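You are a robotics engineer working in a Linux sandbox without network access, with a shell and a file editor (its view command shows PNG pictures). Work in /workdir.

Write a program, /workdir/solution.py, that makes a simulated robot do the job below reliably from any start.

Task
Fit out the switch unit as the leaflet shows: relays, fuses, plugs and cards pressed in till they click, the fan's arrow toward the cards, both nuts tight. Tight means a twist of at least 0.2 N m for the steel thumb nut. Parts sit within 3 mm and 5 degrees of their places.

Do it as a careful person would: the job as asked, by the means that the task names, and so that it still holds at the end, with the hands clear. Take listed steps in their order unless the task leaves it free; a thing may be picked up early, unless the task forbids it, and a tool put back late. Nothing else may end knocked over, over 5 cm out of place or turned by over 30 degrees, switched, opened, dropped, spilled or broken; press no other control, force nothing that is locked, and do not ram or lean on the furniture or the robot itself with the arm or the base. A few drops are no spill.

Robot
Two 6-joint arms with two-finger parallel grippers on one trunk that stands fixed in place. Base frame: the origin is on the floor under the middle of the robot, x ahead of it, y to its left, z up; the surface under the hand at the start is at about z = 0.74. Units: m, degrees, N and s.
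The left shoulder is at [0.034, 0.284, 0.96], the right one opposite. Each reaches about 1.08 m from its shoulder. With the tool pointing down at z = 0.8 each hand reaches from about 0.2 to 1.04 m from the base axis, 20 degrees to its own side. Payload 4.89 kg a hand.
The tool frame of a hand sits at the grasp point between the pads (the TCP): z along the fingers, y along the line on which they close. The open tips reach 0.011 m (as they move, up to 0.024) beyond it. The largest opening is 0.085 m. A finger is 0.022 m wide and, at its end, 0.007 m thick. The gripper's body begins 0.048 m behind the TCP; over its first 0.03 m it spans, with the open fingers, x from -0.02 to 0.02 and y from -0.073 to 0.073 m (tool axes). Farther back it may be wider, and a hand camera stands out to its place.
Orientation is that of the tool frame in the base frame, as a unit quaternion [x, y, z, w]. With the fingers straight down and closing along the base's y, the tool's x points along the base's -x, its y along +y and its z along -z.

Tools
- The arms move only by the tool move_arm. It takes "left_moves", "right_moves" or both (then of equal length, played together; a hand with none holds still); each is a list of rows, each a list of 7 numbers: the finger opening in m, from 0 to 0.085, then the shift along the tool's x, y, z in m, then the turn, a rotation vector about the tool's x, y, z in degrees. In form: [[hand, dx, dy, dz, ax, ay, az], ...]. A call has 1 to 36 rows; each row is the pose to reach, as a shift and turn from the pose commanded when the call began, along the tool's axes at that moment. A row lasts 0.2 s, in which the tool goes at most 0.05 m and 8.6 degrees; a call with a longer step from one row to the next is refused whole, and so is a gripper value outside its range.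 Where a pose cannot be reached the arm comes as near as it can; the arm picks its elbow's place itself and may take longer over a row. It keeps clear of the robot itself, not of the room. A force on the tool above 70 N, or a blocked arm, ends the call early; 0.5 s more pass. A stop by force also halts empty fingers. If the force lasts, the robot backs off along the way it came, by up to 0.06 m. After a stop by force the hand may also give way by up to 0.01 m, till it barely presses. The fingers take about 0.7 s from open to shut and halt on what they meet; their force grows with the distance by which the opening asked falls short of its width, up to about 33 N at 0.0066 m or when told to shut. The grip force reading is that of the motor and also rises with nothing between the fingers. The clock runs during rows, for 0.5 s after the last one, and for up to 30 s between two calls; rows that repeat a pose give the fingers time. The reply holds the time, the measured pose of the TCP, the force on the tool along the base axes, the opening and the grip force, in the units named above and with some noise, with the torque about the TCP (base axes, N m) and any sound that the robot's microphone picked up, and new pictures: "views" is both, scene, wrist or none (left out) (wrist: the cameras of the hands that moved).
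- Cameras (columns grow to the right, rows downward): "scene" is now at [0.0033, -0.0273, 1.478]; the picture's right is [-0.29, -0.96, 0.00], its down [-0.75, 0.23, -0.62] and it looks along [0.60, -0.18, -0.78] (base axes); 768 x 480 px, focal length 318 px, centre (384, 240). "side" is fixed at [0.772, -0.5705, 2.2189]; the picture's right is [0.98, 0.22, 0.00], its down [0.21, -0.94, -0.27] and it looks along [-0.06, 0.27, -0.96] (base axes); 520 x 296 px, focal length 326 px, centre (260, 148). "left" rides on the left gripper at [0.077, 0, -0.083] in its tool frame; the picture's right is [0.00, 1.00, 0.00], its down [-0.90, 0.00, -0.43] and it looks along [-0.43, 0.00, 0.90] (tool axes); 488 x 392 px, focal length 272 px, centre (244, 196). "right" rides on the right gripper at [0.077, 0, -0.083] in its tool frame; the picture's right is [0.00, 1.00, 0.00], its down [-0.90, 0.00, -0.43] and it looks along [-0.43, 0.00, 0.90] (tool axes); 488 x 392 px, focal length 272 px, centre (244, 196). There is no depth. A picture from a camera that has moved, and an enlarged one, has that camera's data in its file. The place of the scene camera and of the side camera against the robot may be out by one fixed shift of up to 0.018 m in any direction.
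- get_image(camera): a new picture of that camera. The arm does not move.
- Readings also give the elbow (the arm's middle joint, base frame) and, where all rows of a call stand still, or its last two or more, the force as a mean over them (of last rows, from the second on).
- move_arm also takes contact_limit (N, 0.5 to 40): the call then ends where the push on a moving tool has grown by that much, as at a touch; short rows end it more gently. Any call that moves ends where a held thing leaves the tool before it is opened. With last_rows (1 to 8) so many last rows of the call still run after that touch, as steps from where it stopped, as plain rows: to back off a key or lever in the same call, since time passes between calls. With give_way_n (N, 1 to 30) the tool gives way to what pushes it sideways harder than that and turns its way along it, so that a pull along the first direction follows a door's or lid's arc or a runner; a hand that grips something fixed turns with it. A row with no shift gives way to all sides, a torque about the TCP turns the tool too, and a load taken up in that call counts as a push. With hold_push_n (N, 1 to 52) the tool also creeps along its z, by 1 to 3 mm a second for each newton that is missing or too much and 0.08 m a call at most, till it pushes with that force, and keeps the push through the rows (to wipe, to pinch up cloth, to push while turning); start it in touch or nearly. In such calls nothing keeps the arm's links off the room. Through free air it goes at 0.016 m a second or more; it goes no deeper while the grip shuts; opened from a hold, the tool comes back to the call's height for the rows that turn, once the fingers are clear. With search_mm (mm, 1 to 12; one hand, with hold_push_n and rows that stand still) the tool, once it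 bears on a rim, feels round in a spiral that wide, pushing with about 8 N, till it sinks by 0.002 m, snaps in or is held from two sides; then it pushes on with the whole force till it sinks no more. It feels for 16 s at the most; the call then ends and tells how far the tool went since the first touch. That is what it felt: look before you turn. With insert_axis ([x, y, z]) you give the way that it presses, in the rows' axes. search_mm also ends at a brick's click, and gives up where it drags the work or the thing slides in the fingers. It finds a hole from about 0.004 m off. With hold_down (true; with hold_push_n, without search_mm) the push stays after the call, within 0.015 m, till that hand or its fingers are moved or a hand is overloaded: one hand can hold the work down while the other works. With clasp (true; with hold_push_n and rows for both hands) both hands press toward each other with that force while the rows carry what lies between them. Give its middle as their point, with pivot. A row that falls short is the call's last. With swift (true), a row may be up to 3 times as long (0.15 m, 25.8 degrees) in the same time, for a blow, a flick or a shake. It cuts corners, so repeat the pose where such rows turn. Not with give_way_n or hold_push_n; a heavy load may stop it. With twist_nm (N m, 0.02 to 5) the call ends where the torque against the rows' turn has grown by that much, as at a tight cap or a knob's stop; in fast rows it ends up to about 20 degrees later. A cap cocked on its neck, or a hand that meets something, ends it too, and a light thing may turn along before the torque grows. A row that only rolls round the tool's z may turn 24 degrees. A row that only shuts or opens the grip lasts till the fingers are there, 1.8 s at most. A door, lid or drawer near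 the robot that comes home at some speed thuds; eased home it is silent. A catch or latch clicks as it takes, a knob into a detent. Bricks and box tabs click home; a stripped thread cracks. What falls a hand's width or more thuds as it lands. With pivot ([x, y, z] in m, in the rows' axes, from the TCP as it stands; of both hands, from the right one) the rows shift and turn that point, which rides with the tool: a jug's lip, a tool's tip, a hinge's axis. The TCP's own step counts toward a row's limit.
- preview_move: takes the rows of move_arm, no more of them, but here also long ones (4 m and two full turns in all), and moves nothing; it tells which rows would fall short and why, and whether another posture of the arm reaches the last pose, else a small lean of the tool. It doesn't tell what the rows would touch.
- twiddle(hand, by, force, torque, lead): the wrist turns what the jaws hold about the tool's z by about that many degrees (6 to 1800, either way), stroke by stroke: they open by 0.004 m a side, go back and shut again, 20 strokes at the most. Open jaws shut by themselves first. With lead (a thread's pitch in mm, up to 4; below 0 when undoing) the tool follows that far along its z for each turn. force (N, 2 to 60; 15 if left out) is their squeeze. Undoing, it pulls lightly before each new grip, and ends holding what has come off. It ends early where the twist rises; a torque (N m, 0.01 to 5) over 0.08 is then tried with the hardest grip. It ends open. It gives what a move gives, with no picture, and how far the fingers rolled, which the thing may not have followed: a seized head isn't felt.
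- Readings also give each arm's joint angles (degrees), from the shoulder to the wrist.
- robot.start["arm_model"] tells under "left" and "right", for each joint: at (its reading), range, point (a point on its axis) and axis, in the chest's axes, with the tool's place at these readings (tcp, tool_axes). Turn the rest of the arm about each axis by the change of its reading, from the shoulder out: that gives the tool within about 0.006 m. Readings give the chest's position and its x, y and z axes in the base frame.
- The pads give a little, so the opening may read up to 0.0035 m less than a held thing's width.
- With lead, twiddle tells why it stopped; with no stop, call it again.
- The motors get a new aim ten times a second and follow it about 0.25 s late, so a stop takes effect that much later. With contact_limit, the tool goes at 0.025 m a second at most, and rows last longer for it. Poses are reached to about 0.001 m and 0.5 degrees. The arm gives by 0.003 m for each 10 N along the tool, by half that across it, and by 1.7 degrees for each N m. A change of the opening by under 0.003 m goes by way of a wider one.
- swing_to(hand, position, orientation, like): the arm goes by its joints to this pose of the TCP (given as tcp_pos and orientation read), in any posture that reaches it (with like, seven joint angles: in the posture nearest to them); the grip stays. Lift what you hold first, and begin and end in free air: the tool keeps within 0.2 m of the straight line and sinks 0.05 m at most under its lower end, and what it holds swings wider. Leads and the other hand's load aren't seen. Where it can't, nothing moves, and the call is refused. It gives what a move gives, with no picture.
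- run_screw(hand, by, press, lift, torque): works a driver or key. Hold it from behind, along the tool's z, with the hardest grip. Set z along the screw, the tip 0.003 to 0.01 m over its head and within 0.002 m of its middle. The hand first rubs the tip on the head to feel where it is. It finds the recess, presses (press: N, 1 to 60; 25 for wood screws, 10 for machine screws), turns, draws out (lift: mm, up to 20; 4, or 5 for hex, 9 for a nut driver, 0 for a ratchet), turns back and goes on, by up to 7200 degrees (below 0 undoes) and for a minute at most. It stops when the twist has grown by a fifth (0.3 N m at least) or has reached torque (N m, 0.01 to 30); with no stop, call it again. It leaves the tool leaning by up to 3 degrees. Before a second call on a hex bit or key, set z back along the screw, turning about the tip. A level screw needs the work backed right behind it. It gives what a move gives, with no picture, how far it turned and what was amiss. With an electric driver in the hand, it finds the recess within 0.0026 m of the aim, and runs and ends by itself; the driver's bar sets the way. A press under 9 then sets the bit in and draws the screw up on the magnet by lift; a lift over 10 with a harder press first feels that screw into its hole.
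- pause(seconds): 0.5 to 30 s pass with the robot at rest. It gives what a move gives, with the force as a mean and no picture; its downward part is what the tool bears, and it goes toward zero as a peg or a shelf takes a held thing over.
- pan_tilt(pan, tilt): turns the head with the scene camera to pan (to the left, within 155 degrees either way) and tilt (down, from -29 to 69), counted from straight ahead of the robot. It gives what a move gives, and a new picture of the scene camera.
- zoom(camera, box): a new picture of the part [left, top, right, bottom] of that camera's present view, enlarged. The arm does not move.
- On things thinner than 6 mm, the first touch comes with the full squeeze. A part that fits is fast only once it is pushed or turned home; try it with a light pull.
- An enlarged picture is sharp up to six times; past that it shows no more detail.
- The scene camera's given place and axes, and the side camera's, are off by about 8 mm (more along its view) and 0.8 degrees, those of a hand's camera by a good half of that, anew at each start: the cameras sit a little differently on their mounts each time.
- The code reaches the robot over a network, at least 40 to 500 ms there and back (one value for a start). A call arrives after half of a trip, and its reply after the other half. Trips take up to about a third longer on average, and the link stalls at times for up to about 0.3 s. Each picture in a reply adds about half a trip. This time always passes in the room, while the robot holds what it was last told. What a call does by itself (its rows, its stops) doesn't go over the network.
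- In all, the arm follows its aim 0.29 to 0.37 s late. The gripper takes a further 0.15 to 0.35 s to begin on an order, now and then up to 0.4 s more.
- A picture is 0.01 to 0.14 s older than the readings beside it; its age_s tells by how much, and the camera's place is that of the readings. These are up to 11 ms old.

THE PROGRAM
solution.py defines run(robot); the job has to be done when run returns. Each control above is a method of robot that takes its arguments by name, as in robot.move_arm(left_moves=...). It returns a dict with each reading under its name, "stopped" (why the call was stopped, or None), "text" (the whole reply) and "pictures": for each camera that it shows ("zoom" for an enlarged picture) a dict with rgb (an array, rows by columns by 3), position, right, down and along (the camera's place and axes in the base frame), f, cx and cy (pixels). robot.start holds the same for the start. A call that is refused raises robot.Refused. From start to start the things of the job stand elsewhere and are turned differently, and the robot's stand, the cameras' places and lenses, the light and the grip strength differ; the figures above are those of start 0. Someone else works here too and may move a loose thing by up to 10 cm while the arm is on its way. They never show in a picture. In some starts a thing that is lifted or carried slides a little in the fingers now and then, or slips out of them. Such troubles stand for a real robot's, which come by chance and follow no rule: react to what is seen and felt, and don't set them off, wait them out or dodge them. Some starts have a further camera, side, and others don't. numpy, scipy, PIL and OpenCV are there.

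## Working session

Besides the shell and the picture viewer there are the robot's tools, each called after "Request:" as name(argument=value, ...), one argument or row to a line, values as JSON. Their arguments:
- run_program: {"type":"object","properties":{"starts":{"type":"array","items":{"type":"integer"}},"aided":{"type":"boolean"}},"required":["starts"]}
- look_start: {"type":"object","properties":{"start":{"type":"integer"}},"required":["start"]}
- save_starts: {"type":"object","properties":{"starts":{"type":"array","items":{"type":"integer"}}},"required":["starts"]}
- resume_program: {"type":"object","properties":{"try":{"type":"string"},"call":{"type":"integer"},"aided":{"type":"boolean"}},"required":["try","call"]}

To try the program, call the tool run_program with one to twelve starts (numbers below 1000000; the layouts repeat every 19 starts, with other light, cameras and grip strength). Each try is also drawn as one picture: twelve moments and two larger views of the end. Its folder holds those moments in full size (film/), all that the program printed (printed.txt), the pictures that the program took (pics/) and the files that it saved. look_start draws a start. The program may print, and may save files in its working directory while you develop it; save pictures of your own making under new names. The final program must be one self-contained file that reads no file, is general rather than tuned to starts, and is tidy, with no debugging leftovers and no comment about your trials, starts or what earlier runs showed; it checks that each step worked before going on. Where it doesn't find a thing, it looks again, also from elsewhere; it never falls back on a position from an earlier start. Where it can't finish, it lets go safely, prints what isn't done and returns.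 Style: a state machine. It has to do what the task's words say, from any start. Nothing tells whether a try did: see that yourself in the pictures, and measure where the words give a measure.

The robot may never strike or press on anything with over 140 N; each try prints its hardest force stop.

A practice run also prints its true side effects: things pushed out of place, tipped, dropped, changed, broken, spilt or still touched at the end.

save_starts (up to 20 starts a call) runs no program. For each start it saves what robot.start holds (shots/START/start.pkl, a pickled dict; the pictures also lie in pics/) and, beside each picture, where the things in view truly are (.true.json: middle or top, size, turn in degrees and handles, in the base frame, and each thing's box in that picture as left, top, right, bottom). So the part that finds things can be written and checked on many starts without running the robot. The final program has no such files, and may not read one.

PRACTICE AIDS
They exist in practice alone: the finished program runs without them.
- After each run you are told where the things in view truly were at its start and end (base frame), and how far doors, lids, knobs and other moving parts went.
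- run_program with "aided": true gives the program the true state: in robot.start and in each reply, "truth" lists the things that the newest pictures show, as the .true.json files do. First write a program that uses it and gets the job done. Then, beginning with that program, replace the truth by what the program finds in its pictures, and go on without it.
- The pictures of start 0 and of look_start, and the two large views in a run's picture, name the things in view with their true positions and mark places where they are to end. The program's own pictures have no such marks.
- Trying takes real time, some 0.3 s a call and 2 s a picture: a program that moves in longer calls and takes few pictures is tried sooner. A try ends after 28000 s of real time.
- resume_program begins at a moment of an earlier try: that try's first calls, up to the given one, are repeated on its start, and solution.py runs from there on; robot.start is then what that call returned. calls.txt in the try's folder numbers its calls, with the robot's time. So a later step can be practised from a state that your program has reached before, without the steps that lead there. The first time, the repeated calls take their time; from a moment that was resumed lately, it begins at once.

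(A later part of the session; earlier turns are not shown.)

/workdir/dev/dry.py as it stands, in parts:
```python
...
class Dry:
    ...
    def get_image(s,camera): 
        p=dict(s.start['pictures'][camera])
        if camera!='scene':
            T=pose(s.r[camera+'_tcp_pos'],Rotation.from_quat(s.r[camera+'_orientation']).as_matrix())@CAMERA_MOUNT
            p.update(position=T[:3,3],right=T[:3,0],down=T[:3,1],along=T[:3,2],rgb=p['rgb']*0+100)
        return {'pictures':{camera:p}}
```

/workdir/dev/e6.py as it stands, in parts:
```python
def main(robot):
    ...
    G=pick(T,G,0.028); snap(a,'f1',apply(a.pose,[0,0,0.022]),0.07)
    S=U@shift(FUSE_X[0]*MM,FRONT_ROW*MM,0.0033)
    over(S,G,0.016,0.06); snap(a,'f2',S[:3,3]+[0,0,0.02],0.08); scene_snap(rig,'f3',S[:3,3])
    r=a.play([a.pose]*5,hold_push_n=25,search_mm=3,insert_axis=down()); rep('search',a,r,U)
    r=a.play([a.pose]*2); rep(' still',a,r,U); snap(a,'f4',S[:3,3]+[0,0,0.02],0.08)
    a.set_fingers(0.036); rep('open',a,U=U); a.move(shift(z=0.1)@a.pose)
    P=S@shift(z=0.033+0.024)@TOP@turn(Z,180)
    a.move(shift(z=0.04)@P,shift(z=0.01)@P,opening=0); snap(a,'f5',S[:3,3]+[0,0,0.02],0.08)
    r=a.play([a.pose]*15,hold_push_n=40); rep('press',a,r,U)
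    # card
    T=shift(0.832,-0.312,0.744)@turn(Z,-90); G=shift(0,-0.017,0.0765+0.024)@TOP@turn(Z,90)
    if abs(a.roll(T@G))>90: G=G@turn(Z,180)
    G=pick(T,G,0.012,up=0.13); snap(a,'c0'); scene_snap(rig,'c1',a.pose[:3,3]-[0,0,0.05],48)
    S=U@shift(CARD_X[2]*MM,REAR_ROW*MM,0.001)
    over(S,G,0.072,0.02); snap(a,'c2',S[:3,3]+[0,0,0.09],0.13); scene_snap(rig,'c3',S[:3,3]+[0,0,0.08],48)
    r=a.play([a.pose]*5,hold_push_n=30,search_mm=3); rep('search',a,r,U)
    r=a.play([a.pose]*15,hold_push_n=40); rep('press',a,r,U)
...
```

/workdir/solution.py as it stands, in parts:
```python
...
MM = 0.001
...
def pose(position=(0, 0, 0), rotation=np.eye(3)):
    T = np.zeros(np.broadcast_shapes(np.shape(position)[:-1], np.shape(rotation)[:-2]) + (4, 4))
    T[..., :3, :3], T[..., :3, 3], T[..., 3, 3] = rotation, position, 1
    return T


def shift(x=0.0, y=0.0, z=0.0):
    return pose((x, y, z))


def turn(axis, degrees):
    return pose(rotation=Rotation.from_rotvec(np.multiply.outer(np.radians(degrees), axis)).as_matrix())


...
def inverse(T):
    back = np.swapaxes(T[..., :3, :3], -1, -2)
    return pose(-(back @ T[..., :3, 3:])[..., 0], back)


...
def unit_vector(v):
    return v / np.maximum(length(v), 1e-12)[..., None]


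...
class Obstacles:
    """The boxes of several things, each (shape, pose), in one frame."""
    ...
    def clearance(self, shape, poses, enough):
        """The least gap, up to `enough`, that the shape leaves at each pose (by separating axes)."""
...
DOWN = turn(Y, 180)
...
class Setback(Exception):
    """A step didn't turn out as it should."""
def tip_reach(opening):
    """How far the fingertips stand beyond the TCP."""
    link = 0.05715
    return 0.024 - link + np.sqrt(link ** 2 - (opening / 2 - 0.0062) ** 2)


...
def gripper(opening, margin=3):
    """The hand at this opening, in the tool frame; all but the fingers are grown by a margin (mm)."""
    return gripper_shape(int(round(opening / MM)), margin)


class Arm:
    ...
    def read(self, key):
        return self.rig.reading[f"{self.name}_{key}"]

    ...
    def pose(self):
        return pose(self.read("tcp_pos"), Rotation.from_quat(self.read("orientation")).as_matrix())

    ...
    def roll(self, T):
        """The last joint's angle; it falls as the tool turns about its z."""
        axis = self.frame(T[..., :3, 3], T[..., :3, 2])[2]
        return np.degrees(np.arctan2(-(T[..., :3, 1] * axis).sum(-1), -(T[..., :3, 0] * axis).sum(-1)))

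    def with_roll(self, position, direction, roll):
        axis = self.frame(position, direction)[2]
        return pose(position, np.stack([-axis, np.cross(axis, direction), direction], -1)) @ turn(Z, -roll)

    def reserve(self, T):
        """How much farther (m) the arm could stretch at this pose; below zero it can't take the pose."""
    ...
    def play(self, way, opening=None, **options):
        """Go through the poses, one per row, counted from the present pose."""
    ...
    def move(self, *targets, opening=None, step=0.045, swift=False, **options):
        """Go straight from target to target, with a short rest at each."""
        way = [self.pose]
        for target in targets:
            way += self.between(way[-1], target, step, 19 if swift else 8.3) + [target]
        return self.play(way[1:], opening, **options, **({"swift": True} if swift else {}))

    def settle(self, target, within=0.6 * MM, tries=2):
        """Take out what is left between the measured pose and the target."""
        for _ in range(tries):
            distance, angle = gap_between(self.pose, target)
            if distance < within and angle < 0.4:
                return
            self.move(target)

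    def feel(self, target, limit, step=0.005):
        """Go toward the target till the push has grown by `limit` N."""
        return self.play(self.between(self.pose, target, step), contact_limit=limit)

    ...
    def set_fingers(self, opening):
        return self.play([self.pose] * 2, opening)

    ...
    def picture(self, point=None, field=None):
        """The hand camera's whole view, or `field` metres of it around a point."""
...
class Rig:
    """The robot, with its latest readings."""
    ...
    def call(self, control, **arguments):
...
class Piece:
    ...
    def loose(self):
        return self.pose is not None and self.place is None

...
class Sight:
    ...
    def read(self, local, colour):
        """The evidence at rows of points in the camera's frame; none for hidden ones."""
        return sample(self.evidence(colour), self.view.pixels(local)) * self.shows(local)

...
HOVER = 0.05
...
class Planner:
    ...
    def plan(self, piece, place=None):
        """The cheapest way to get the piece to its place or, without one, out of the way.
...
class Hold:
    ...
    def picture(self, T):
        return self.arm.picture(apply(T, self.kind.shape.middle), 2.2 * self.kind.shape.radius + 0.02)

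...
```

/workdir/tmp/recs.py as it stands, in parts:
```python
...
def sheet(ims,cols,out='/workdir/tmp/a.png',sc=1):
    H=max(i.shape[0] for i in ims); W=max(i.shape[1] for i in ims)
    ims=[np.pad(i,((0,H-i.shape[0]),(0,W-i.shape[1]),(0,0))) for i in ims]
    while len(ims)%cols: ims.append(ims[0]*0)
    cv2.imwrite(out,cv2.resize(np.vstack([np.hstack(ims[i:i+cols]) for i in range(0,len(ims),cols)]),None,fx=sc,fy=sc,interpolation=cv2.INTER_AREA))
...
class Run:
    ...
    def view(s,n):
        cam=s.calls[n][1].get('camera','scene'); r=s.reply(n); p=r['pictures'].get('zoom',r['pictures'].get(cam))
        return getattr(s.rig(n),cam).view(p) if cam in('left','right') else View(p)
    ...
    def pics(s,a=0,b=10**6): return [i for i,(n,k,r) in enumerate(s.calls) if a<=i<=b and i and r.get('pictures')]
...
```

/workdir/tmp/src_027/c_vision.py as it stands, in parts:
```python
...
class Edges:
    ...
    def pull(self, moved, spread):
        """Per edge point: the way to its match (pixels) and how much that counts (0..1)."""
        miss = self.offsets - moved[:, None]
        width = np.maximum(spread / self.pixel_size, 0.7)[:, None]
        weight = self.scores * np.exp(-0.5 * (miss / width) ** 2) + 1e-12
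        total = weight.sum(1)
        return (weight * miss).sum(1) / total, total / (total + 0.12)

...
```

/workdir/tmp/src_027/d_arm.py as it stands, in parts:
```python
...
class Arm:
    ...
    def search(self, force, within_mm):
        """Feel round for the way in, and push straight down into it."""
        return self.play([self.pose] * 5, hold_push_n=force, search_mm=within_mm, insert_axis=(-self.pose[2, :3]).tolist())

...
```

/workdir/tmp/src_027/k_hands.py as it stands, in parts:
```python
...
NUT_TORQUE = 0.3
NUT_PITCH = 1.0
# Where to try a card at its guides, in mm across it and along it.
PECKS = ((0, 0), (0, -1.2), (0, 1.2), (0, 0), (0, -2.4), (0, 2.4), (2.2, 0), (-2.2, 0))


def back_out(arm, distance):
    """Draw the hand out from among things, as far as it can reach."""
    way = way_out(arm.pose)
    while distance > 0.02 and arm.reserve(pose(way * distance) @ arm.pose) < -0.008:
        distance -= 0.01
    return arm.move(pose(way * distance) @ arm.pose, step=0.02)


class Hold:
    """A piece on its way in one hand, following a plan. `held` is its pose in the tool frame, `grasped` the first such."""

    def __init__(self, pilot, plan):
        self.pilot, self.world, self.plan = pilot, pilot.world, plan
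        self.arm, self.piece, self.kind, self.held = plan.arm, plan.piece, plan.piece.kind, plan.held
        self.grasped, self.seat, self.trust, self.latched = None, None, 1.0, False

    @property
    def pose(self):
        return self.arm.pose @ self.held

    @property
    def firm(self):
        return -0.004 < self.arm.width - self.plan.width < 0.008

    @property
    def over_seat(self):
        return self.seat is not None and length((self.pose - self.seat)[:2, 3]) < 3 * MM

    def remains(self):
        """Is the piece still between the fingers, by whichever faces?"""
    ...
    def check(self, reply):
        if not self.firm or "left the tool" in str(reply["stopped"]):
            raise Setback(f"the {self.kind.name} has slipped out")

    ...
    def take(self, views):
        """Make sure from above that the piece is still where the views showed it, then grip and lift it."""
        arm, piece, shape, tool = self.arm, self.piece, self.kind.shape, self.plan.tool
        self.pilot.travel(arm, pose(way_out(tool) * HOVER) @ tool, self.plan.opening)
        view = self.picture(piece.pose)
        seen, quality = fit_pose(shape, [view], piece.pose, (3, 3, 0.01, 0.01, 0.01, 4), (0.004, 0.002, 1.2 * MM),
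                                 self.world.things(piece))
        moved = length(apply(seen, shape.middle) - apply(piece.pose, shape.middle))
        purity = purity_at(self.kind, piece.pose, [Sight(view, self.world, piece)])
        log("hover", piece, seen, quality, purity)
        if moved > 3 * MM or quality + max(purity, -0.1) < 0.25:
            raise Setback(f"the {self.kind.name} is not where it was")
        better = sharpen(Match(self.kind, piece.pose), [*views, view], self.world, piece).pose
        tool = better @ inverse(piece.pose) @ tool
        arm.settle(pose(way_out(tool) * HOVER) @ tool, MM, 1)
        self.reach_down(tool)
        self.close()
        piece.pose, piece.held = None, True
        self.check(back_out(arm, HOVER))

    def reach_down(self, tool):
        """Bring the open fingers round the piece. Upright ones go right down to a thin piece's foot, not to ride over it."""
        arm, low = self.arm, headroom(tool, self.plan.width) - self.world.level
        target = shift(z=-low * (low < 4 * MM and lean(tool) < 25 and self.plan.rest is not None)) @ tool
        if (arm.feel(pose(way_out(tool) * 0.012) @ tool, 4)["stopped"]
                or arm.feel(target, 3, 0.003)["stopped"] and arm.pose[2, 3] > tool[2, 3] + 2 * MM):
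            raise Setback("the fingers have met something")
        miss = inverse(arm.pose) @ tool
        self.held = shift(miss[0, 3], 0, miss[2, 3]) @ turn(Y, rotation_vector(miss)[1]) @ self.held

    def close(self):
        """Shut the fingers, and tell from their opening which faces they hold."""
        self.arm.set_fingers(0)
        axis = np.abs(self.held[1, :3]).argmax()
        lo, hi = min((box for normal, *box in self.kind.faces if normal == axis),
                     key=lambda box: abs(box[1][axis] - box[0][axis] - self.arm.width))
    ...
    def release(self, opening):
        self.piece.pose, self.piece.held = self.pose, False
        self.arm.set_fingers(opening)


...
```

```bash
cd /workdir; cat > dev/pull.py <<'E'
def log(*a): pass
def run(robot):
    rig=Rig(robot); arm=rig.left; other=rig.right
    def say(tag): print(tag, np.round((arm.pose[:3,3]-(0.67,0.369,0.7875))*1000,1), arm.read('force'), round(arm.width*1000,1), 'R', round(other.pose[2,3],4), other.read('force'), rig.reading.get('heard') or '', (rig.reading.get('stopped') or '')[:60])
    def fuse():
        r=robot.get_image(camera='left'); t=[t for t in r['truth'] if 'blue blade' in t['name']]
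        print('   fuse',t and (t[0]['centre'],t[0]['tilt'],t[0]['yaw']))
    T=shift(0.670,0.369,0.7875)@turn(Z,-95)@DOWN; opening=0.045
    print(arm.roll(T),arm.reserve(T))
    arm.move(shift(z=0.06)@T,opening=opening); arm.settle(shift(z=0.06)@T); arm.feel(T,4); arm.settle(T); arm.set_fingers(0); say('gripped')
    d=unit_vector(np.array([0.1,0.62,-0.78])); tip=np.array([0.70,0.295,0.7575])
    P=other.with_roll(tip-d*tip_reach(0),d,0.0)
    Ps=[other.with_roll(tip-d*tip_reach(0),d,r) for r in range(-160,161,10)]; P=max(Ps,key=lambda P:P[2,0]-P[1,0])
    print(other.roll(P),other.reserve(P),Obstacles([(gripper(0.029),arm.pose)]).clearance(gripper(0),P[None],0.1))
    other.move(shift(y=-0.25,z=0.25)@P,shift(y=-0.03,z=0.05)@P,shift(z=0.015)@P,opening=0); say('over')
    other.feel(shift(z=-0.01)@P,4,0.003); say('touch')
    other.play([other.pose]*10,hold_push_n=30,hold_down=True,insert_axis=(-other.pose[2,:3]).tolist()); say('held')
    B=arm.pose
    for i in range(1,15):
        arm.play([shift(z=i*0.002)@B]*3); say(' up')
        if i%4==0: fuse()
    p=arm.picture(np.array([0.67,0.369,0.79]),0.09); cv2.imwrite(f'pull.png',p.rgb[:,:,::-1])
E
cat src/[a-z]_*.py dev/pull.py > solution.py
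```

```text
(no output)
```

Request:
run_program(
  starts=[2],
  aided=true,
)

```text
start 2: the program ran to its end; ended at 50 s after 28 calls; force stops 0; side effects: sw holder is still touched; sw fuse3 is still touched; sw holder does not stay where it was left; picture: runs/030_start2/film.png
truly, at the start (base frame, m): black fan cassette middle [0.526, -0.329, 0.77], turned -61.0 degrees; grey air filter middle [0.766, -0.494, 0.774], turned -93.0 degrees; blue retaining bar middle [0.653, -0.404, 0.745], turned -72.0 degrees; orange relay middle [0.491, 0.215, 0.763], turned -91.0 degrees; blue relay middle [0.511, 0.137, 0.763], turned -14.0 degrees; orange relay middle [0.728, 0.153, 0.763], turned 19.0 degrees; blue relay middle [0.596, -0.009, 0.763], turned 1.0 degrees; orange blade fuse middle [0.698, 0.21, 0.744], turned 151.0 degrees; red blade fuse middle [0.544, 0.061, 0.744], turned -43.0 degrees; yellow blade fuse middle [0.565, 0.133, 0.744], turned 67.0 degrees; blue blade fuse middle [0.67, 0.369, 0.762], turned -95.0 degrees; long link plug middle [0.806, 0.168, 0.758], turned -155.0 degrees; short link plug middle [0.931, 0.309, 0.758], turned -36.0 degrees; medium link plug middle [0.854, 0.146, 0.758], turned 165.0 degrees; red plug-in card middle [0.769, -0.421, 0.789], turned -93.0 degrees; white plug-in card middle [0.768, -0.458, 0.789], turned -93.0 degrees
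truly, at the end (base frame, m): black fan cassette middle [0.526, -0.329, 0.77], turned -61.0 degrees; grey air filter middle [0.766, -0.494, 0.774], turned -93.0 degrees; blue retaining bar middle [0.653, -0.404, 0.745], turned -72.0 degrees; orange relay middle [0.491, 0.215, 0.763], turned -91.0 degrees; blue relay middle [0.511, 0.137, 0.763], turned -14.0 degrees; orange relay middle [0.728, 0.153, 0.763], turned 19.0 degrees; blue relay middle [0.596, -0.009, 0.763], turned 1.0 degrees; orange blade fuse middle [0.698, 0.21, 0.744], turned 151.0 degrees; red blade fuse middle [0.544, 0.061, 0.744], turned -43.0 degrees; yellow blade fuse middle [0.565, 0.133, 0.744], turned 67.0 degrees; blue blade fuse middle [0.67, 0.37, 0.788], turned -94.0 degrees; long link plug middle [0.806, 0.168, 0.758], turned -155.0 degrees; short link plug middle [0.931, 0.309, 0.758], turned -36.0 degrees; medium link plug middle [0.854, 0.146, 0.758], turned 165.0 degrees; red plug-in card middle [0.769, -0.421, 0.789], turned -93.0 degrees; white plug-in card middle [0.768, -0.458, 0.789], turned -93.0 degrees
-102.87579162048996 0.30293035515962163
gripped [-0.2 -0.7  0.4] [-2.8, 0.4, 0.0] 28.9 R 1.1422 [0.1, 0.1, 0.6]  
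89.99999999999999 0.07863305169194934 [0.02855131]
over [ 0.  -0.7  0.4] [-2.6, 0.0, -0.1] 28.9 R 0.7903 [0.1, 0.1, 1.2]  
touch [ 0.1 -0.7  0.2] [-1.0, -0.3, 0.2] 28.9 R 0.7821 [0.5, 1.2, 0.8]  stopped in row 6 (right hand): the force on the tool changed
held [-0.1 -0.7  0.3] [3.2, 1.6, -0.2] 28.9 R 0.7812 [-6.4, -4.1, 30.0]  
 up [-0.1 -0.7  0.3] [3.0, 1.2, -2.5] 28.9 R 0.7812 [-5.7, -4.2, 29.3]  
 up [-0.1 -0.7  0.5] [2.8, 1.8, -13.0] 28.9 R 0.7812 [-7.7, -3.5, 30.2]  
 up [-0.3 -1.1  3.6] [4.5, -0.6, -20.0] 28.9 R 0.7826 [-9.7, -6.9, 31.5]  
 up [-0.5 -1.9  8. ] [4.4, -4.1, -20.7] 28.9 R 0.7842 [-8.2, -6.5, 30.4]  
   fuse ([0.67, 0.368, 0.77], 3, -95.0)
 up [ 0.2 -2.  10. ] [5.9, -6.9, -21.2] 28.9 R 0.7848 [-8.8, -7.3, 31.0]  
 up [ 0.3 -1.9 12.6] [9.1, -9.3, -22.8] 28.9 R 0.7854 [-9.1, -6.8, 31.4]  
 up [-0.3 -1.1 14.3] [8.6, -10.8, -22.1] 28.9 R 0.7861 [-7.7, -3.6, 30.3]  
 up [-0.4 -1.  16.2] [8.6, -11.7, -21.5] 28.9 R 0.7866 [-6.6, -2.5, 31.6]  
   fuse ([0.67, 0.369, 0.777], 5, -96.0)
 up [ 0.5 -0.6 18.1] [7.3, -11.3, -21.3] 28.9 R 0.7871 [-3.7, 0.1, 29.0]  
 up [ 0.1 -0.6 20. ] [6.3, -12.6, -23.7] 28.9 R 0.7879 [-4.6, -0.8, 31.8]  
 up [ 0.2 -1.3 22.2] [6.2, -12.7, -23.4] 28.9 R 0.7882 [-4.9, -0.3, 32.5]  
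 up [-0.8  0.5 24.9] [6.1, -11.3, -21.8] 28.9 R 0.7889 [-5.9, -0.2, 32.0]  
   fuse ([0.67, 0.37, 0.785], 8, -94.0)
 up [-1.1  0.7 26.7] [1.9, -5.9, -20.9] 29.2 R 0.7892 [-4.9, 1.7, 29.8]  
 up [-0.6  0.3 28.8] [-1.3, -3.8, -19.8] 29.2 R 0.7899 [-4.2, 2.6, 31.2]
```

```bash
cd /workdir; export OMP_NUM_THREADS=1 OPENBLAS_NUM_THREADS=1; cat > tmp/f5.py <<'E'
exec(open('/workdir/tmp/recs.py').read())
import json
ims=[]
def g(im): return (255*(im/255.0*2.2).clip(0,1)**0.9).astype(np.uint8)
R=Run('025_start21')
ims.append(g(R.view(544).rgb[:,:,::-1]))
for n in R.pics(572,584):
    if R.calls[n][0]=='zoom' and len(ims)<4: ims.append(g(R.view(n).rgb[:,:,::-1]))
ims.append(g(cv2.imread('/workdir/runs/027_start116/pics/337_zoom.png')))
ims.append(g(cv2.imread('/workdir/runs/030_start2/pull.png')))
sheet(ims,3)
E
python3 tmp/f5.py
```

```text
(no output)
```

View /workdir/tmp/a.png

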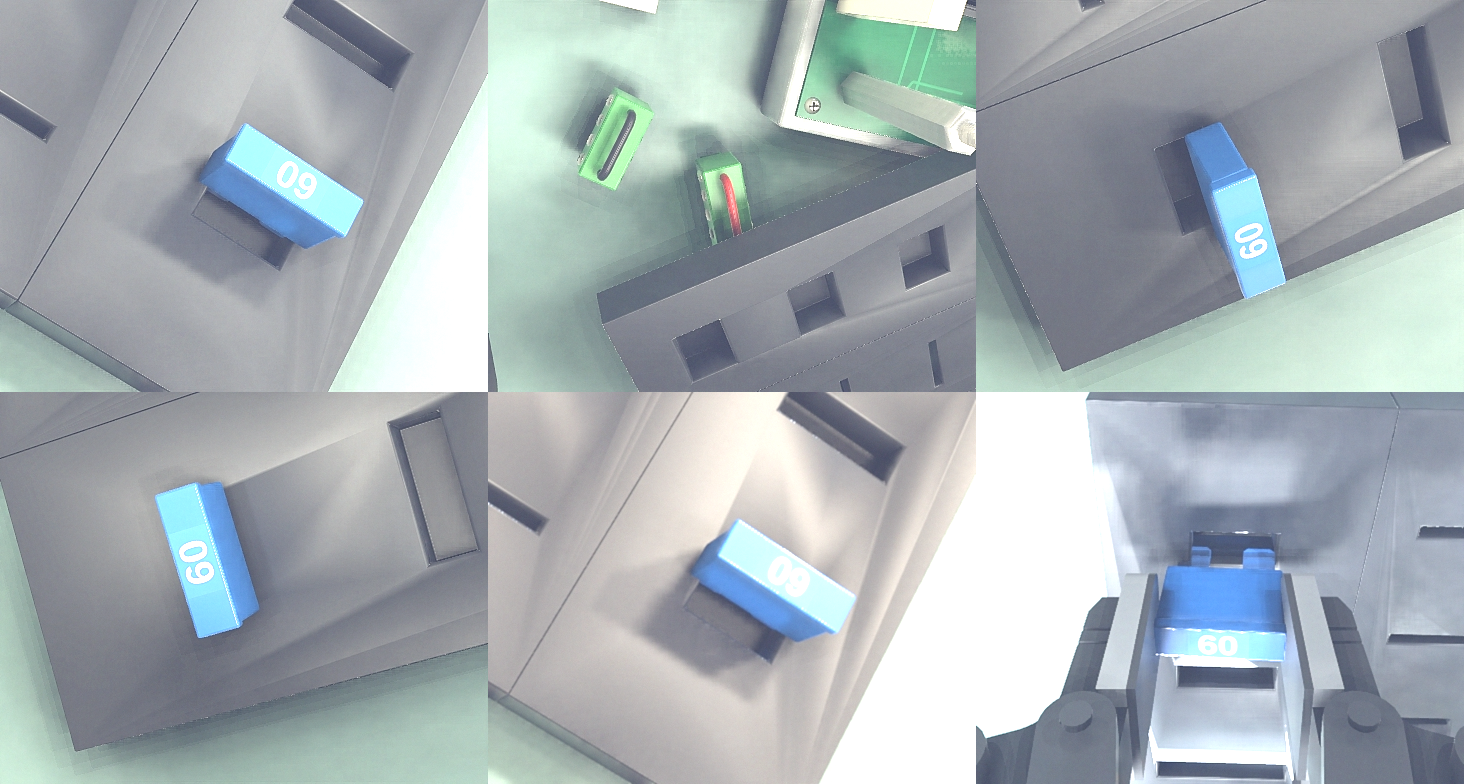

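```bash
cd /workdir; sed -i 's/tip=np.array(\[0.70,0.295,0.7575\])/tip=np.array([0.69,0.31,0.7575])/; s/hold_push_n=30/hold_push_n=48/; s/for i in range(1,15):/for i in range(1,13):/; s/if i%4==0: fuse()/if i%3==0: fuse()/' dev/pull.py; cat src/[a-z]_*.py dev/pull.py > solution.py
```

```text
(no output)
```

Request:
run_program(
  starts=[2],
  aided=true,
)

```text
start 2: the program ran to its end; ended at 50 s after 27 calls; force stops 0; side effects: sw holder is still touched; picture: runs/031_start2/film.png
truly, at the start (base frame, m): black fan cassette middle [0.526, -0.329, 0.77], turned -61.0 degrees; grey air filter middle [0.766, -0.494, 0.774], turned -93.0 degrees; blue retaining bar middle [0.653, -0.404, 0.745], turned -72.0 degrees; orange relay middle [0.491, 0.215, 0.763], turned -91.0 degrees; blue relay middle [0.511, 0.137, 0.763], turned -14.0 degrees; orange relay middle [0.728, 0.153, 0.763], turned 19.0 degrees; blue relay middle [0.596, -0.009, 0.763], turned 1.0 degrees; orange blade fuse middle [0.698, 0.21, 0.744], turned 151.0 degrees; red blade fuse middle [0.544, 0.061, 0.744], turned -43.0 degrees; yellow blade fuse middle [0.565, 0.133, 0.744], turned 67.0 degrees; blue blade fuse middle [0.67, 0.369, 0.762], turned -95.0 degrees; long link plug middle [0.806, 0.168, 0.758], turned -155.0 degrees; short link plug middle [0.931, 0.309, 0.758], turned -36.0 degrees; medium link plug middle [0.854, 0.146, 0.758], turned 165.0 degrees; red plug-in card middle [0.769, -0.421, 0.789], turned -93.0 degrees; white plug-in card middle [0.768, -0.458, 0.789], turned -93.0 degrees
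truly, at the end (base frame, m): black fan cassette middle [0.526, -0.329, 0.77], turned -61.0 degrees; grey air filter middle [0.766, -0.494, 0.774], turned -93.0 degrees; blue retaining bar middle [0.653, -0.404, 0.745], turned -72.0 degrees; orange relay middle [0.491, 0.215, 0.763], turned -91.0 degrees; blue relay middle [0.511, 0.137, 0.763], turned -14.0 degrees; orange relay middle [0.728, 0.153, 0.763], turned 19.0 degrees; blue relay middle [0.596, -0.009, 0.763], turned 1.0 degrees; orange blade fuse middle [0.698, 0.21, 0.744], turned 151.0 degrees; red blade fuse middle [0.544, 0.061, 0.744], turned -43.0 degrees; yellow blade fuse middle [0.565, 0.133, 0.744], turned 67.0 degrees; blue blade fuse middle [0.67, 0.368, 0.762], turned -95.0 degrees; long link plug middle [0.806, 0.168, 0.758], turned -155.0 degrees; short link plug middle [0.931, 0.309, 0.758], turned -36.0 degrees; medium link plug middle [0.854, 0.146, 0.758], turned 165.0 degrees; red plug-in card middle [0.769, -0.421, 0.789], turned -93.0 degrees; white plug-in card middle [0.768, -0.458, 0.789], turned -93.0 degrees
-102.87579162048996 0.30293035515962163
gripped [-0.1 -0.3 -0.2] [-2.2, 0.7, 0.4] 28.6 R 1.1422 [1.4, 0.4, 0.1]  
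89.99999999999999 0.07529421616334897 [0.01565672]
over [ 0.1 -0.3 -0.2] [-2.6, 0.6, 0.2] 28.6 R 0.7892 [0.2, -0.1, -0.7]  
touch [ 0.1 -0.3 -0.3] [-0.3, 0.8, -0.3] 28.6 R 0.7821 [0.2, 0.8, 2.2]  stopped in row 6 (right hand): the force on the tool changed
held [-0.1 -0.3 -0.3] [2.1, 1.9, -0.2] 28.6 R 0.781 [-11.2, -5.9, 47.5]  
 up [ 0.  -0.3 -0.2] [0.2, 2.6, -3.8] 28.6 R 0.781 [-11.4, -6.7, 46.9]  
 up [ 0.  -0.3  0. ] [3.0, 1.9, -15.2] 28.6 R 0.781 [-11.5, -6.5, 47.7]  
 up [-0.5 -0.4  0.5] [8.7, 2.6, -26.2] 28.6 R 0.781 [-12.5, -7.9, 47.8]  
   fuse ([0.67, 0.369, 0.763], 1, -95.0)
 up [ 1.2  0.1 28.8] [1.1, -1.2, 0.7] 0.0 R 0.781 [-11.4, -6.1, 46.4]  stopped in row 3 (left hand): the held thing left the tool; 
 up [ 0.2  0.3 15.8] [-1.1, 0.9, 15.8] 0.0 R 0.781 [-10.5, -5.3, 46.2]  
 up [ 0.6  0.1 15.4] [-1.0, 3.1, 24.1] 0.0 R 0.781 [-9.7, -5.1, 46.2]  
   fuse ([0.67, 0.369, 0.763], 0, -95.0)
 up [ 1.   0.2 15.1] [-1.4, 4.9, 26.2] 0.0 R 0.781 [-8.8, -4.8, 45.5]  
 up [ 1.   0.4 14.7] [1.8, 5.7, 21.6] 0.0 R 0.781 [-10.2, -6.0, 46.0]  
 up [-0.2 -0.7 14.5] [4.2, 5.9, 16.6] 0.0 R 0.781 [-8.9, -6.6, 46.7]  
   fuse ([0.67, 0.369, 0.762], 0, -95.0)
 up [-2.  -2.  14.3] [2.9, 1.8, 6.2] 0.0 R 0.781 [-9.9, -6.3, 46.9]  
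 up [ 0.2 -0.3 18.9] [-0.6, 0.2, 0.1] 0.0 R 0.781 [-10.2, -5.3, 46.1]  
 up [-0.2 -0.4 23.6] [0.4, -0.3, -0.6] 0.0 R 0.781 [-10.3, -4.9, 47.0]  
   fuse ([0.67, 0.368, 0.762], 3, -95.0)
```

```bash
cd /workdir; python3 - <<'E'
s=open('dev/pull.py').read()
i=s.index('    B=arm.pose')
s=s[:i]+'''    piv=shift(z=0.036); z0=arm.pose[2,3]
    for axis,amp in ((X,4),(X,4),(X,6),(Z,6),(Z,6),(Z,10),(Y,8),(Y,8),(X,6),(Z,10),(X,6)):
        C=shift(z=(13+arm.read('force')[2])*0.3*MM)@arm.pose
        way=[C]+[C@piv@turn(axis,amp*s)@inverse(piv) for s in (0.5,1,1,0.3,-0.3,-1,-1,-0.3)*2]+[C]*3
        r=arm.play(way); say(f'{axis} {amp}'); fuse()
        if r['stopped'] or arm.pose[2,3]>z0+0.016: break
    p=arm.picture(np.array([0.67,0.369,0.78]),0.09); cv2.imwrite(f'pull.png',p.rgb[:,:,::-1])
'''
s=s.replace("shift(0.670,0.369,0.7875)@turn","shift(0.670,0.369,0.7855)@turn").replace("hold_push_n=48","hold_push_n=40")
open('dev/pull.py','w').write(s)
E
cat src/[a-z]_*.py dev/pull.py > solution.py
```

```text
(no output)
```

Request:
run_program(
  starts=[2],
  aided=true,
)

```text
start 2: the program ran to its end; ended at 49 s after 19 calls; force stops 0; side effects: sw holder is still touched; picture: runs/032_start2/film.png
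truly, at the start (base frame, m): black fan cassette middle [0.526, -0.329, 0.77], turned -61.0 degrees; grey air filter middle [0.766, -0.494, 0.774], turned -93.0 degrees; blue retaining bar middle [0.653, -0.404, 0.745], turned -72.0 degrees; orange relay middle [0.491, 0.215, 0.763], turned -91.0 degrees; blue relay middle [0.511, 0.137, 0.763], turned -14.0 degrees; orange relay middle [0.728, 0.153, 0.763], turned 19.0 degrees; blue relay middle [0.596, -0.009, 0.763], turned 1.0 degrees; orange blade fuse middle [0.698, 0.21, 0.744], turned 151.0 degrees; red blade fuse middle [0.544, 0.061, 0.744], turned -43.0 degrees; yellow blade fuse middle [0.565, 0.133, 0.744], turned 67.0 degrees; blue blade fuse middle [0.67, 0.369, 0.762], turned -95.0 degrees; long link plug middle [0.806, 0.168, 0.758], turned -155.0 degrees; short link plug middle [0.931, 0.309, 0.758], turned -36.0 degrees; medium link plug middle [0.854, 0.146, 0.758], turned 165.0 degrees; red plug-in card middle [0.769, -0.421, 0.789], turned -93.0 degrees; white plug-in card middle [0.768, -0.458, 0.789], turned -93.0 degrees
truly, at the end (base frame, m): black fan cassette middle [0.526, -0.329, 0.77], turned -61.0 degrees; grey air filter middle [0.766, -0.494, 0.774], turned -93.0 degrees; blue retaining bar middle [0.653, -0.404, 0.745], turned -72.0 degrees; orange relay middle [0.491, 0.215, 0.763], turned -91.0 degrees; blue relay middle [0.511, 0.137, 0.763], turned -14.0 degrees; orange relay middle [0.728, 0.153, 0.763], turned 19.0 degrees; blue relay middle [0.596, -0.009, 0.763], turned 1.0 degrees; orange blade fuse middle [0.698, 0.21, 0.744], turned 151.0 degrees; red blade fuse middle [0.544, 0.061, 0.744], turned -43.0 degrees; yellow blade fuse middle [0.565, 0.133, 0.744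], turned 67.0 degrees; blue blade fuse middle [0.669, 0.368, 0.763], turned -95.0 degrees; long link plug middle [0.806, 0.168, 0.758], turned -155.0 degrees; short link plug middle [0.931, 0.309, 0.758], turned -36.0 degrees; medium link plug middle [0.854, 0.146, 0.758], turned 165.0 degrees; red plug-in card middle [0.769, -0.421, 0.789], turned -93.0 degrees; white plug-in card middle [0.768, -0.458, 0.789], turned -93.0 degrees
-102.87579162048996 0.3032037131066433
gripped [-0.4  0.4 -2.1] [-1.1, 0.3, -0.3] 28.8 R 1.1422 [0.3, 1.3, -0.3]  
89.99999999999999 0.07529421616334897 [0.01617281]
over [-0.3  0.4 -2.1] [-0.5, -0.8, 0.4] 28.8 R 0.7886 [-0.1, -0.8, 0.6]  
touch [-0.3  0.4 -2.2] [-1.4, 0.0, 0.4] 28.8 R 0.782 [1.2, -0.3, 0.8]  stopped in row 5 (right hand): the force on the tool changed
held [-0.5  0.4 -2.2] [1.9, 1.9, 0.8] 28.8 R 0.7813 [-11.6, -9.1, 39.9]  
[1. 0. 0.] 4 [-0.6  0.2  1.7] [2.8, 1.3, 0.1] 28.8 R 0.7813 [-11.3, -9.8, 40.4]  
   fuse ([0.67, 0.369, 0.763], 0, -95.0)
[1. 0. 0.] 4 [-1.   0.   6.4] [2.7, 2.6, -1.9] 28.8 R 0.7813 [-11.1, -9.3, 40.1]  
   fuse ([0.669, 0.369, 0.763], 1, -95.0)
[1. 0. 0.] 6 [-0.9 -0.1 10.9] [1.9, 1.8, -2.1] 28.8 R 0.7813 [-11.0, -8.3, 39.9]  
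   fuse ([0.669, 0.369, 0.763], 0, -95.0)
[0. 0. 1.] 6 [-0.7 -0.6 12.7] [-1.7, -0.1, -0.2] 28.9 R 0.7813 [-10.2, -8.4, 39.2]  
   fuse ([0.669, 0.369, 0.763], 0, -95.0)
[0. 0. 1.] 6 [-1.3 -0.7 17.9] [0.6, 1.1, -1.1] 0.1 R 0.7813 [-10.9, -8.2, 40.2]  stopped in row 8 (left hand): the held thing left the tool; 
   fuse ([0.669, 0.368, 0.763], 3, -95.0)
```

```bash
cd /workdir; python3 - <<'E'
s=open('dev/pull.py').read()
i=s.index('    d=unit_vector(')
s=s[:i]+'''    z0=arm.pose[2,3]; arm.move(shift(z=0.006)@arm.pose); say('up')
    for i in range(14):
        rig.call('pause',seconds=15); say('t%d'%rig.reading['time_s']); fuse()
        if arm.read('force')[2]>-3: arm.move(shift(z=0.004)@arm.pose)
        if arm.pose[2,3]>z0+0.02: break
    p=arm.picture(np.array([0.67,0.369,0.78]),0.09); cv2.imwrite(f'pull.png',p.rgb[:,:,::-1])
'''
open('dev/pull.py','w').write(s)
E
cat src/[a-z]_*.py dev/pull.py > solution.py
```

```text
(no output)
```

Request:
run_program(
  starts=[2],
  aided=true,
)

```text
start 2: the program ran to its end; ended at 244 s after 37 calls; force stops 0; side effects: sw fuse3 is still touched; picture: runs/033_start2/film.png
truly, at the start (base frame, m): black fan cassette middle [0.526, -0.329, 0.77], turned -61.0 degrees; grey air filter middle [0.766, -0.494, 0.774], turned -93.0 degrees; blue retaining bar middle [0.653, -0.404, 0.745], turned -72.0 degrees; orange relay middle [0.491, 0.215, 0.763], turned -91.0 degrees; blue relay middle [0.511, 0.137, 0.763], turned -14.0 degrees; orange relay middle [0.728, 0.153, 0.763], turned 19.0 degrees; blue relay middle [0.596, -0.009, 0.763], turned 1.0 degrees; orange blade fuse middle [0.698, 0.21, 0.744], turned 151.0 degrees; red blade fuse middle [0.544, 0.061, 0.744], turned -43.0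 degrees; yellow blade fuse middle [0.565, 0.133, 0.744], turned 67.0 degrees; blue blade fuse middle [0.67, 0.369, 0.762], turned -95.0 degrees; long link plug middle [0.806, 0.168, 0.758], turned -155.0 degrees; short link plug middle [0.931, 0.309, 0.758], turned -36.0 degrees; medium link plug middle [0.854, 0.146, 0.758], turned 165.0 degrees; red plug-in card middle [0.769, -0.421, 0.789], turned -93.0 degrees; white plug-in card middle [0.768, -0.458, 0.789], turned -93.0 degrees
truly, at the end (base frame, m): black fan cassette middle [0.526, -0.329, 0.77], turned -61.0 degrees; grey air filter middle [0.766, -0.494, 0.774], turned -93.0 degrees; blue retaining bar middle [0.653, -0.404, 0.745], turned -72.0 degrees; orange relay middle [0.491, 0.215, 0.763], turned -91.0 degrees; blue relay middle [0.511, 0.137, 0.763], turned -14.0 degrees; orange relay middle [0.728, 0.153, 0.763], turned 19.0 degrees; blue relay middle [0.596, -0.009, 0.763], turned 1.0 degrees; orange blade fuse middle [0.698, 0.21, 0.744], turned 151.0 degrees; red blade fuse middle [0.544, 0.061, 0.744], turned -43.0 degrees; yellow blade fuse middle [0.565, 0.133, 0.744], turned 67.0 degrees; blue blade fuse middle [0.67, 0.369, 0.776], turned -95.0 degrees; long link plug middle [0.806, 0.168, 0.758], turned -155.0 degrees; short link plug middle [0.931, 0.309, 0.758], turned -36.0 degrees; medium link plug middle [0.854, 0.146, 0.758], turned 165.0 degrees; red plug-in card middle [0.769, -0.421, 0.789], turned -93.0 degrees; white plug-in card middle [0.768, -0.458, 0.789], turned -93.0 degrees
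-102.87579162048996 0.3032037131066433
gripped [-0.4  0.4 -2.1] [-1.1, 0.3, -0.3] 28.8 R 1.1422 [0.3, 1.3, -0.3]  
up [0.1 0.1 1. ] [1.4, -1.0, -5.2] 28.8 R 1.1421 [-1.0, 0.3, -0.6]  
t29 [0.  0.2 1.7] [0.3, 0.2, -4.3] 28.8 R 1.1421 [-0.6, -0.1, -0.6]  
   fuse ([0.67, 0.369, 0.766], 0, -95.0)
t45 [0.  0.2 1.6] [-0.1, 0.9, -5.2] 28.8 R 1.1421 [0.2, -0.1, -0.7]  
   fuse ([0.67, 0.369, 0.766], 0, -95.0)
t61 [0.  0.1 1.6] [-0.6, 0.3, -3.8] 28.8 R 1.1421 [0.4, -0.2, -0.2]  
   fuse ([0.67, 0.369, 0.766], 0, -95.0)
t78 [0.  0.1 1.7] [-0.5, 0.5, -5.1] 28.8 R 1.1421 [0.4, 0.7, 1.0]  
   fuse ([0.67, 0.369, 0.766], 0, -95.0)
t94 [-0.1  0.1  1.7] [0.1, -0.9, -3.7] 28.8 R 1.1421 [0.1, 1.1, -0.2]  
   fuse ([0.67, 0.369, 0.766], 0, -95.0)
t110 [0.  0.1 1.8] [-0.7, -0.3, -4.1] 28.8 R 1.1421 [0.2, 1.1, -0.2]  
   fuse ([0.67, 0.369, 0.766], 0, -95.0)
t127 [0.  0.4 2.2] [-0.7, -0.8, -2.5] 28.8 R 1.1421 [-0.5, 0.4, -0.2]  
   fuse ([0.67, 0.369, 0.767], 0, -95.0)
t144 [0.  0.5 5.7] [-0.3, 0.0, -4.9] 28.8 R 1.1421 [0.0, 0.1, 0.7]  
   fuse ([0.67, 0.369, 0.77], 0, -95.0)
t160 [0.  0.5 5.7] [-0.3, 0.3, -4.9] 28.8 R 1.1421 [-0.5, 0.1, -0.7]  
   fuse ([0.67, 0.369, 0.77], 0, -95.0)
t177 [0.  0.5 5.7] [-0.3, 0.5, -4.6] 28.8 R 1.1421 [-0.1, -0.2, 0.1]  
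   fuse ([0.67, 0.369, 0.77], 0, -95.0)
t193 [0.  0.5 5.7] [-0.6, -0.3, -4.6] 28.8 R 1.1421 [-0.3, -0.1, 0.6]  
   fuse ([0.67, 0.369, 0.77], 0, -95.0)
t209 [0.  0.4 5.7] [-0.6, -0.1, -4.8] 28.8 R 1.1421 [0.3, 0.2, 0.9]  
   fuse ([0.67, 0.369, 0.77], 1, -95.0)
t225 [0.  0.  6.2] [-0.4, 0.4, -3.5] 28.8 R 1.1421 [0.5, -0.5, 0.7]  
   fuse ([0.67, 0.369, 0.771], 1, -95.0)
t242 [ 0.2 -0.3  8.5] [0.9, -0.6, 3.1] 28.8 R 1.1422 [0.1, 0.7, 0.1]  
   fuse ([0.67, 0.369, 0.773], 1, -95.0)
```

```bash
cd /workdir; export OMP_NUM_THREADS=1 OPENBLAS_NUM_THREADS=1; cat > tmp/f6.py <<'E'
exec(open('/workdir/tmp/recs.py').read())
import re
F=collections.defaultdict(list)
for s in range(100,110):
    R=Run(f'026_start{s}'); kind=None
    for line in open(f'/workdir/runs/026_start{s}/log.txt'):
        m=re.search(r'plan (?:\w+ )?(relay|fuse|plug|card|fan|filter|bar|nut) \S+ (left|right)',line)
        if m: kind,side=m.groups()
        m=re.match(r'\[(\d+)\]   gripped',line)
        if m and R.calls[int(m[1])+1][0]=='move_arm': F[kind].append(R.calls[int(m[1])+1][2][side+'_force'][2])
for k,v in F.items(): print(k,len(v),np.round(np.mean(v),1),np.round(np.std(v),1),min(v),max(v))
E
timeout 100 python3 tmp/f6.py; awk '$2>1250' runs/027_start113/calls.txt | awk '{printf "%s:%d:%s ", $1,$2,substr($4,1,2)}' | cut -c1-1500; grep -il "refus" runs/027_start113/*.txt
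```

```text
relay 47 -0.2 0.5 -1.5 1.0
fuse 67 -0.0 0.5 -1.7 1.0
plug 32 -0.0 0.4 -1.0 0.6
card 40 -0.4 0.5 -1.3 0.9
filter 10 -0.1 0.4 -1.0 0.8
fan 10 -0.7 0.4 -1.3 0.1
bar 10 -0.8 0.3 -1.2 -0.3
nut 25 -0.4 0.5 -1.2 0.9
648:1254:mo 649:1254:zo 650:1256:mo 651:1259:mo 652:1260:mo 653:1262:mo 654:1264:mo 655:1264:zo 656:1270:mo 657:1271:zo 658:1273:mo 659:1274:mo 660:1275:mo 661:1277:mo 662:1281:mo 663:1283:mo 664:1284:mo 665:1286:mo 666:1287:mo 667:1288:zo 668:1290:mo 669:1290:zo 670:1294:mo 671:1294:zo 672:1297:mo 673:1297:zo 674:1301:mo 675:1301:zo 676:1304:mo 677:1306:mo 678:1307:mo 679:1309:mo 680:1309:zo 681:1317:mo 682:1318:zo 683:1320:mo 684:1321:mo 685:1323:mo 686:1324:mo 687:1326:mo 688:1331:mo 689:1333:mo 690:1335:mo 691:1336:mo 692:1338:mo 693:1340:mo 694:1340:zo 695:1342:mo 696:1343:zo 697:1346:mo 698:1347:zo 699:1349:mo 700:1350:zo 701:1356:mo 702:1356:zo 703:1358:mo 704:1360:mo 705:1362:mo 706:1364:mo 707:1365:mo 708:1366:zo 709:1374:mo 710:1376:mo 711:1376:zo 712:1378:mo 713:1380:mo 714:1381:mo 715:1382:mo 716:1384:mo 717:1386:mo 718:1388:mo 719:1392:mo 720:1396:mo 721:1397:mo 722:1399:mo 723:1401:mo 724:1401:zo 725:1403:mo 726:1404:zo 727:1408:mo 728:1408:zo 729:1410:mo 730:1412:mo 731:1414:mo 732:1416:mo 733:1418:mo 734:1418:zo 735:1424:mo 736:1425:zo 737:1427:mo 738:1428:mo 739:1429:mo 740:1431:mo 741:1433:mo 742:1435:mo 743:1438:mo 744:1441:mo 745:1442:mo 746:1444:mo 747:1446:mo 748:1447:mo 749:1450:mo 750:1452:mo 751:1453:mo 752:1455:mo 753:1518:tw 754:1519:mo 755:1521:mo 756:1522:mo 757:1586:tw 758:1588:mo 759:1648:tw 760:1649:mo 761:1661:tw 762:1663:mo 763:1663:zo 764:1665:mo 765:1666:zo 766:1669:mo 767:1670:zo 768:1672:mo 769:1672:zo 770:1676:mo 771:1677:zo 772:1678:mo 
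```

```bash
cd /workdir; python3 - <<'E'
p='src/k_hands.py'; s=open(p).read()
s=s.replace('''NUT_PITCH = 1.0
''','''NUT_PITCH = 1.0
# More than any part weighs (N).
HEAVY = 2.8
''')
s=s.replace('''    @property
    def over_seat(self):''','''    @property
    def burdened(self):
        return self.arm.read("force")[2] < -HEAVY

    @property
    def over_seat(self):''')
s=s.replace('''        piece.pose, piece.held = None, True
        self.check(back_out(arm, HOVER))
''','''        piece.pose, piece.held = None, True
        self.lift()

    def lift(self):
        """Raise the piece. If it sticks in something, go up little by little while the steady pull works it loose."""
        arm, start = self.arm, self.arm.pose
        self.check(back_out(arm, 5 * MM))
        for _ in range(45 if self.burdened else 0):
            if arm.pose[2, 3] < start[2, 3] + 0.016:
                self.check(arm.rig.call("pause", seconds=15) if self.burdened else back_out(arm, 3 * MM))
        self.check(back_out(arm, HOVER - 5 * MM))
        if self.burdened:
            self.check(arm.rig.call("pause", seconds=2))
        if self.burdened:
            arm.move(start, step=0.01)
            self.release(self.plan.opening)
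            raise Setback(f"something hangs on to the {self.kind.name}")
''')
open(p,'w').write(s)
E
./build.sh final; grep -n "log(" solution.py
```

```text
2491 solution.py
```

Request:
run_program(
  starts=[135],
  aided=false,
)

```text
start 135: the program ran to its end; ended at 1760 s after 747 calls; force stops 0; side effects: none; picture: runs/034_start135/film.png
truly, at the start (base frame, m): black fan cassette middle [0.526, -0.329, 0.77], turned -61.0 degrees; grey air filter middle [0.766, -0.494, 0.774], turned -93.0 degrees; blue retaining bar middle [0.653, -0.404, 0.745], turned -72.0 degrees; orange relay middle [0.491, 0.215, 0.763], turned -91.0 degrees; blue relay middle [0.511, 0.137, 0.763], turned -14.0 degrees; orange relay middle [0.728, 0.153, 0.763], turned 19.0 degrees; blue relay middle [0.596, -0.009, 0.763], turned 1.0 degrees; orange blade fuse middle [0.698, 0.21, 0.744], turned 151.0 degrees; red blade fuse middle [0.544, 0.061, 0.744], turned -43.0 degrees; yellow blade fuse middle [0.565, 0.133, 0.744], turned 67.0 degrees; blue blade fuse middle [0.67, 0.369, 0.762], turned -95.0 degrees; long link plug middle [0.806, 0.168, 0.758], turned -155.0 degrees; short link plug middle [0.931, 0.309, 0.758], turned -36.0 degrees; medium link plug middle [0.854, 0.146, 0.758], turned 165.0 degrees; red plug-in card middle [0.769, -0.421, 0.789], turned -93.0 degrees; white plug-in card middle [0.768, -0.458, 0.789], turned -93.0 degrees
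truly, at the end (base frame, m): black fan cassette middle [0.748, -0.146, 0.802], turned -91.0 degrees; grey air filter middle [0.748, -0.196, 0.802], turned -90.0 degrees; blue retaining bar middle [0.776, 0.021, 0.851], turned 90.0 degrees; orange relay middle [0.647, 0.028, 0.799], turned -90.0 degrees; blue relay middle [0.647, 0.066, 0.799], turned -90.0 degrees; orange relay middle [0.647, 0.104, 0.799], turned -90.0 degrees; blue relay middle [0.647, -0.01, 0.799], turned -90.0 degrees; orange blade fuse middle [0.647, -0.047, 0.79], turned 90.0 degrees; red blade fuse middle [0.647, -0.072, 0.79], turned 90.0 degrees; yellow blade fuse middle [0.647, -0.097, 0.79], turned -90.0 degrees; blue blade fuse middle [0.647, -0.122, 0.79], turned 90.0 degrees; long link plug middle [0.647, -0.154, 0.792], turned 90.0 degrees; short link plug middle [0.647, -0.183, 0.792], turned -90.0 degrees; medium link plug middle [0.647, -0.212, 0.792], turned 90.0 degrees; red plug-in card middle [0.748, 0.073, 0.819], turned -90.0 degrees; white plug-in card middle [0.748, 0.039, 0.818], turned -90.0 degrees
fuse F3: the yellow fuse has slipped out
the unit is fitted out
```

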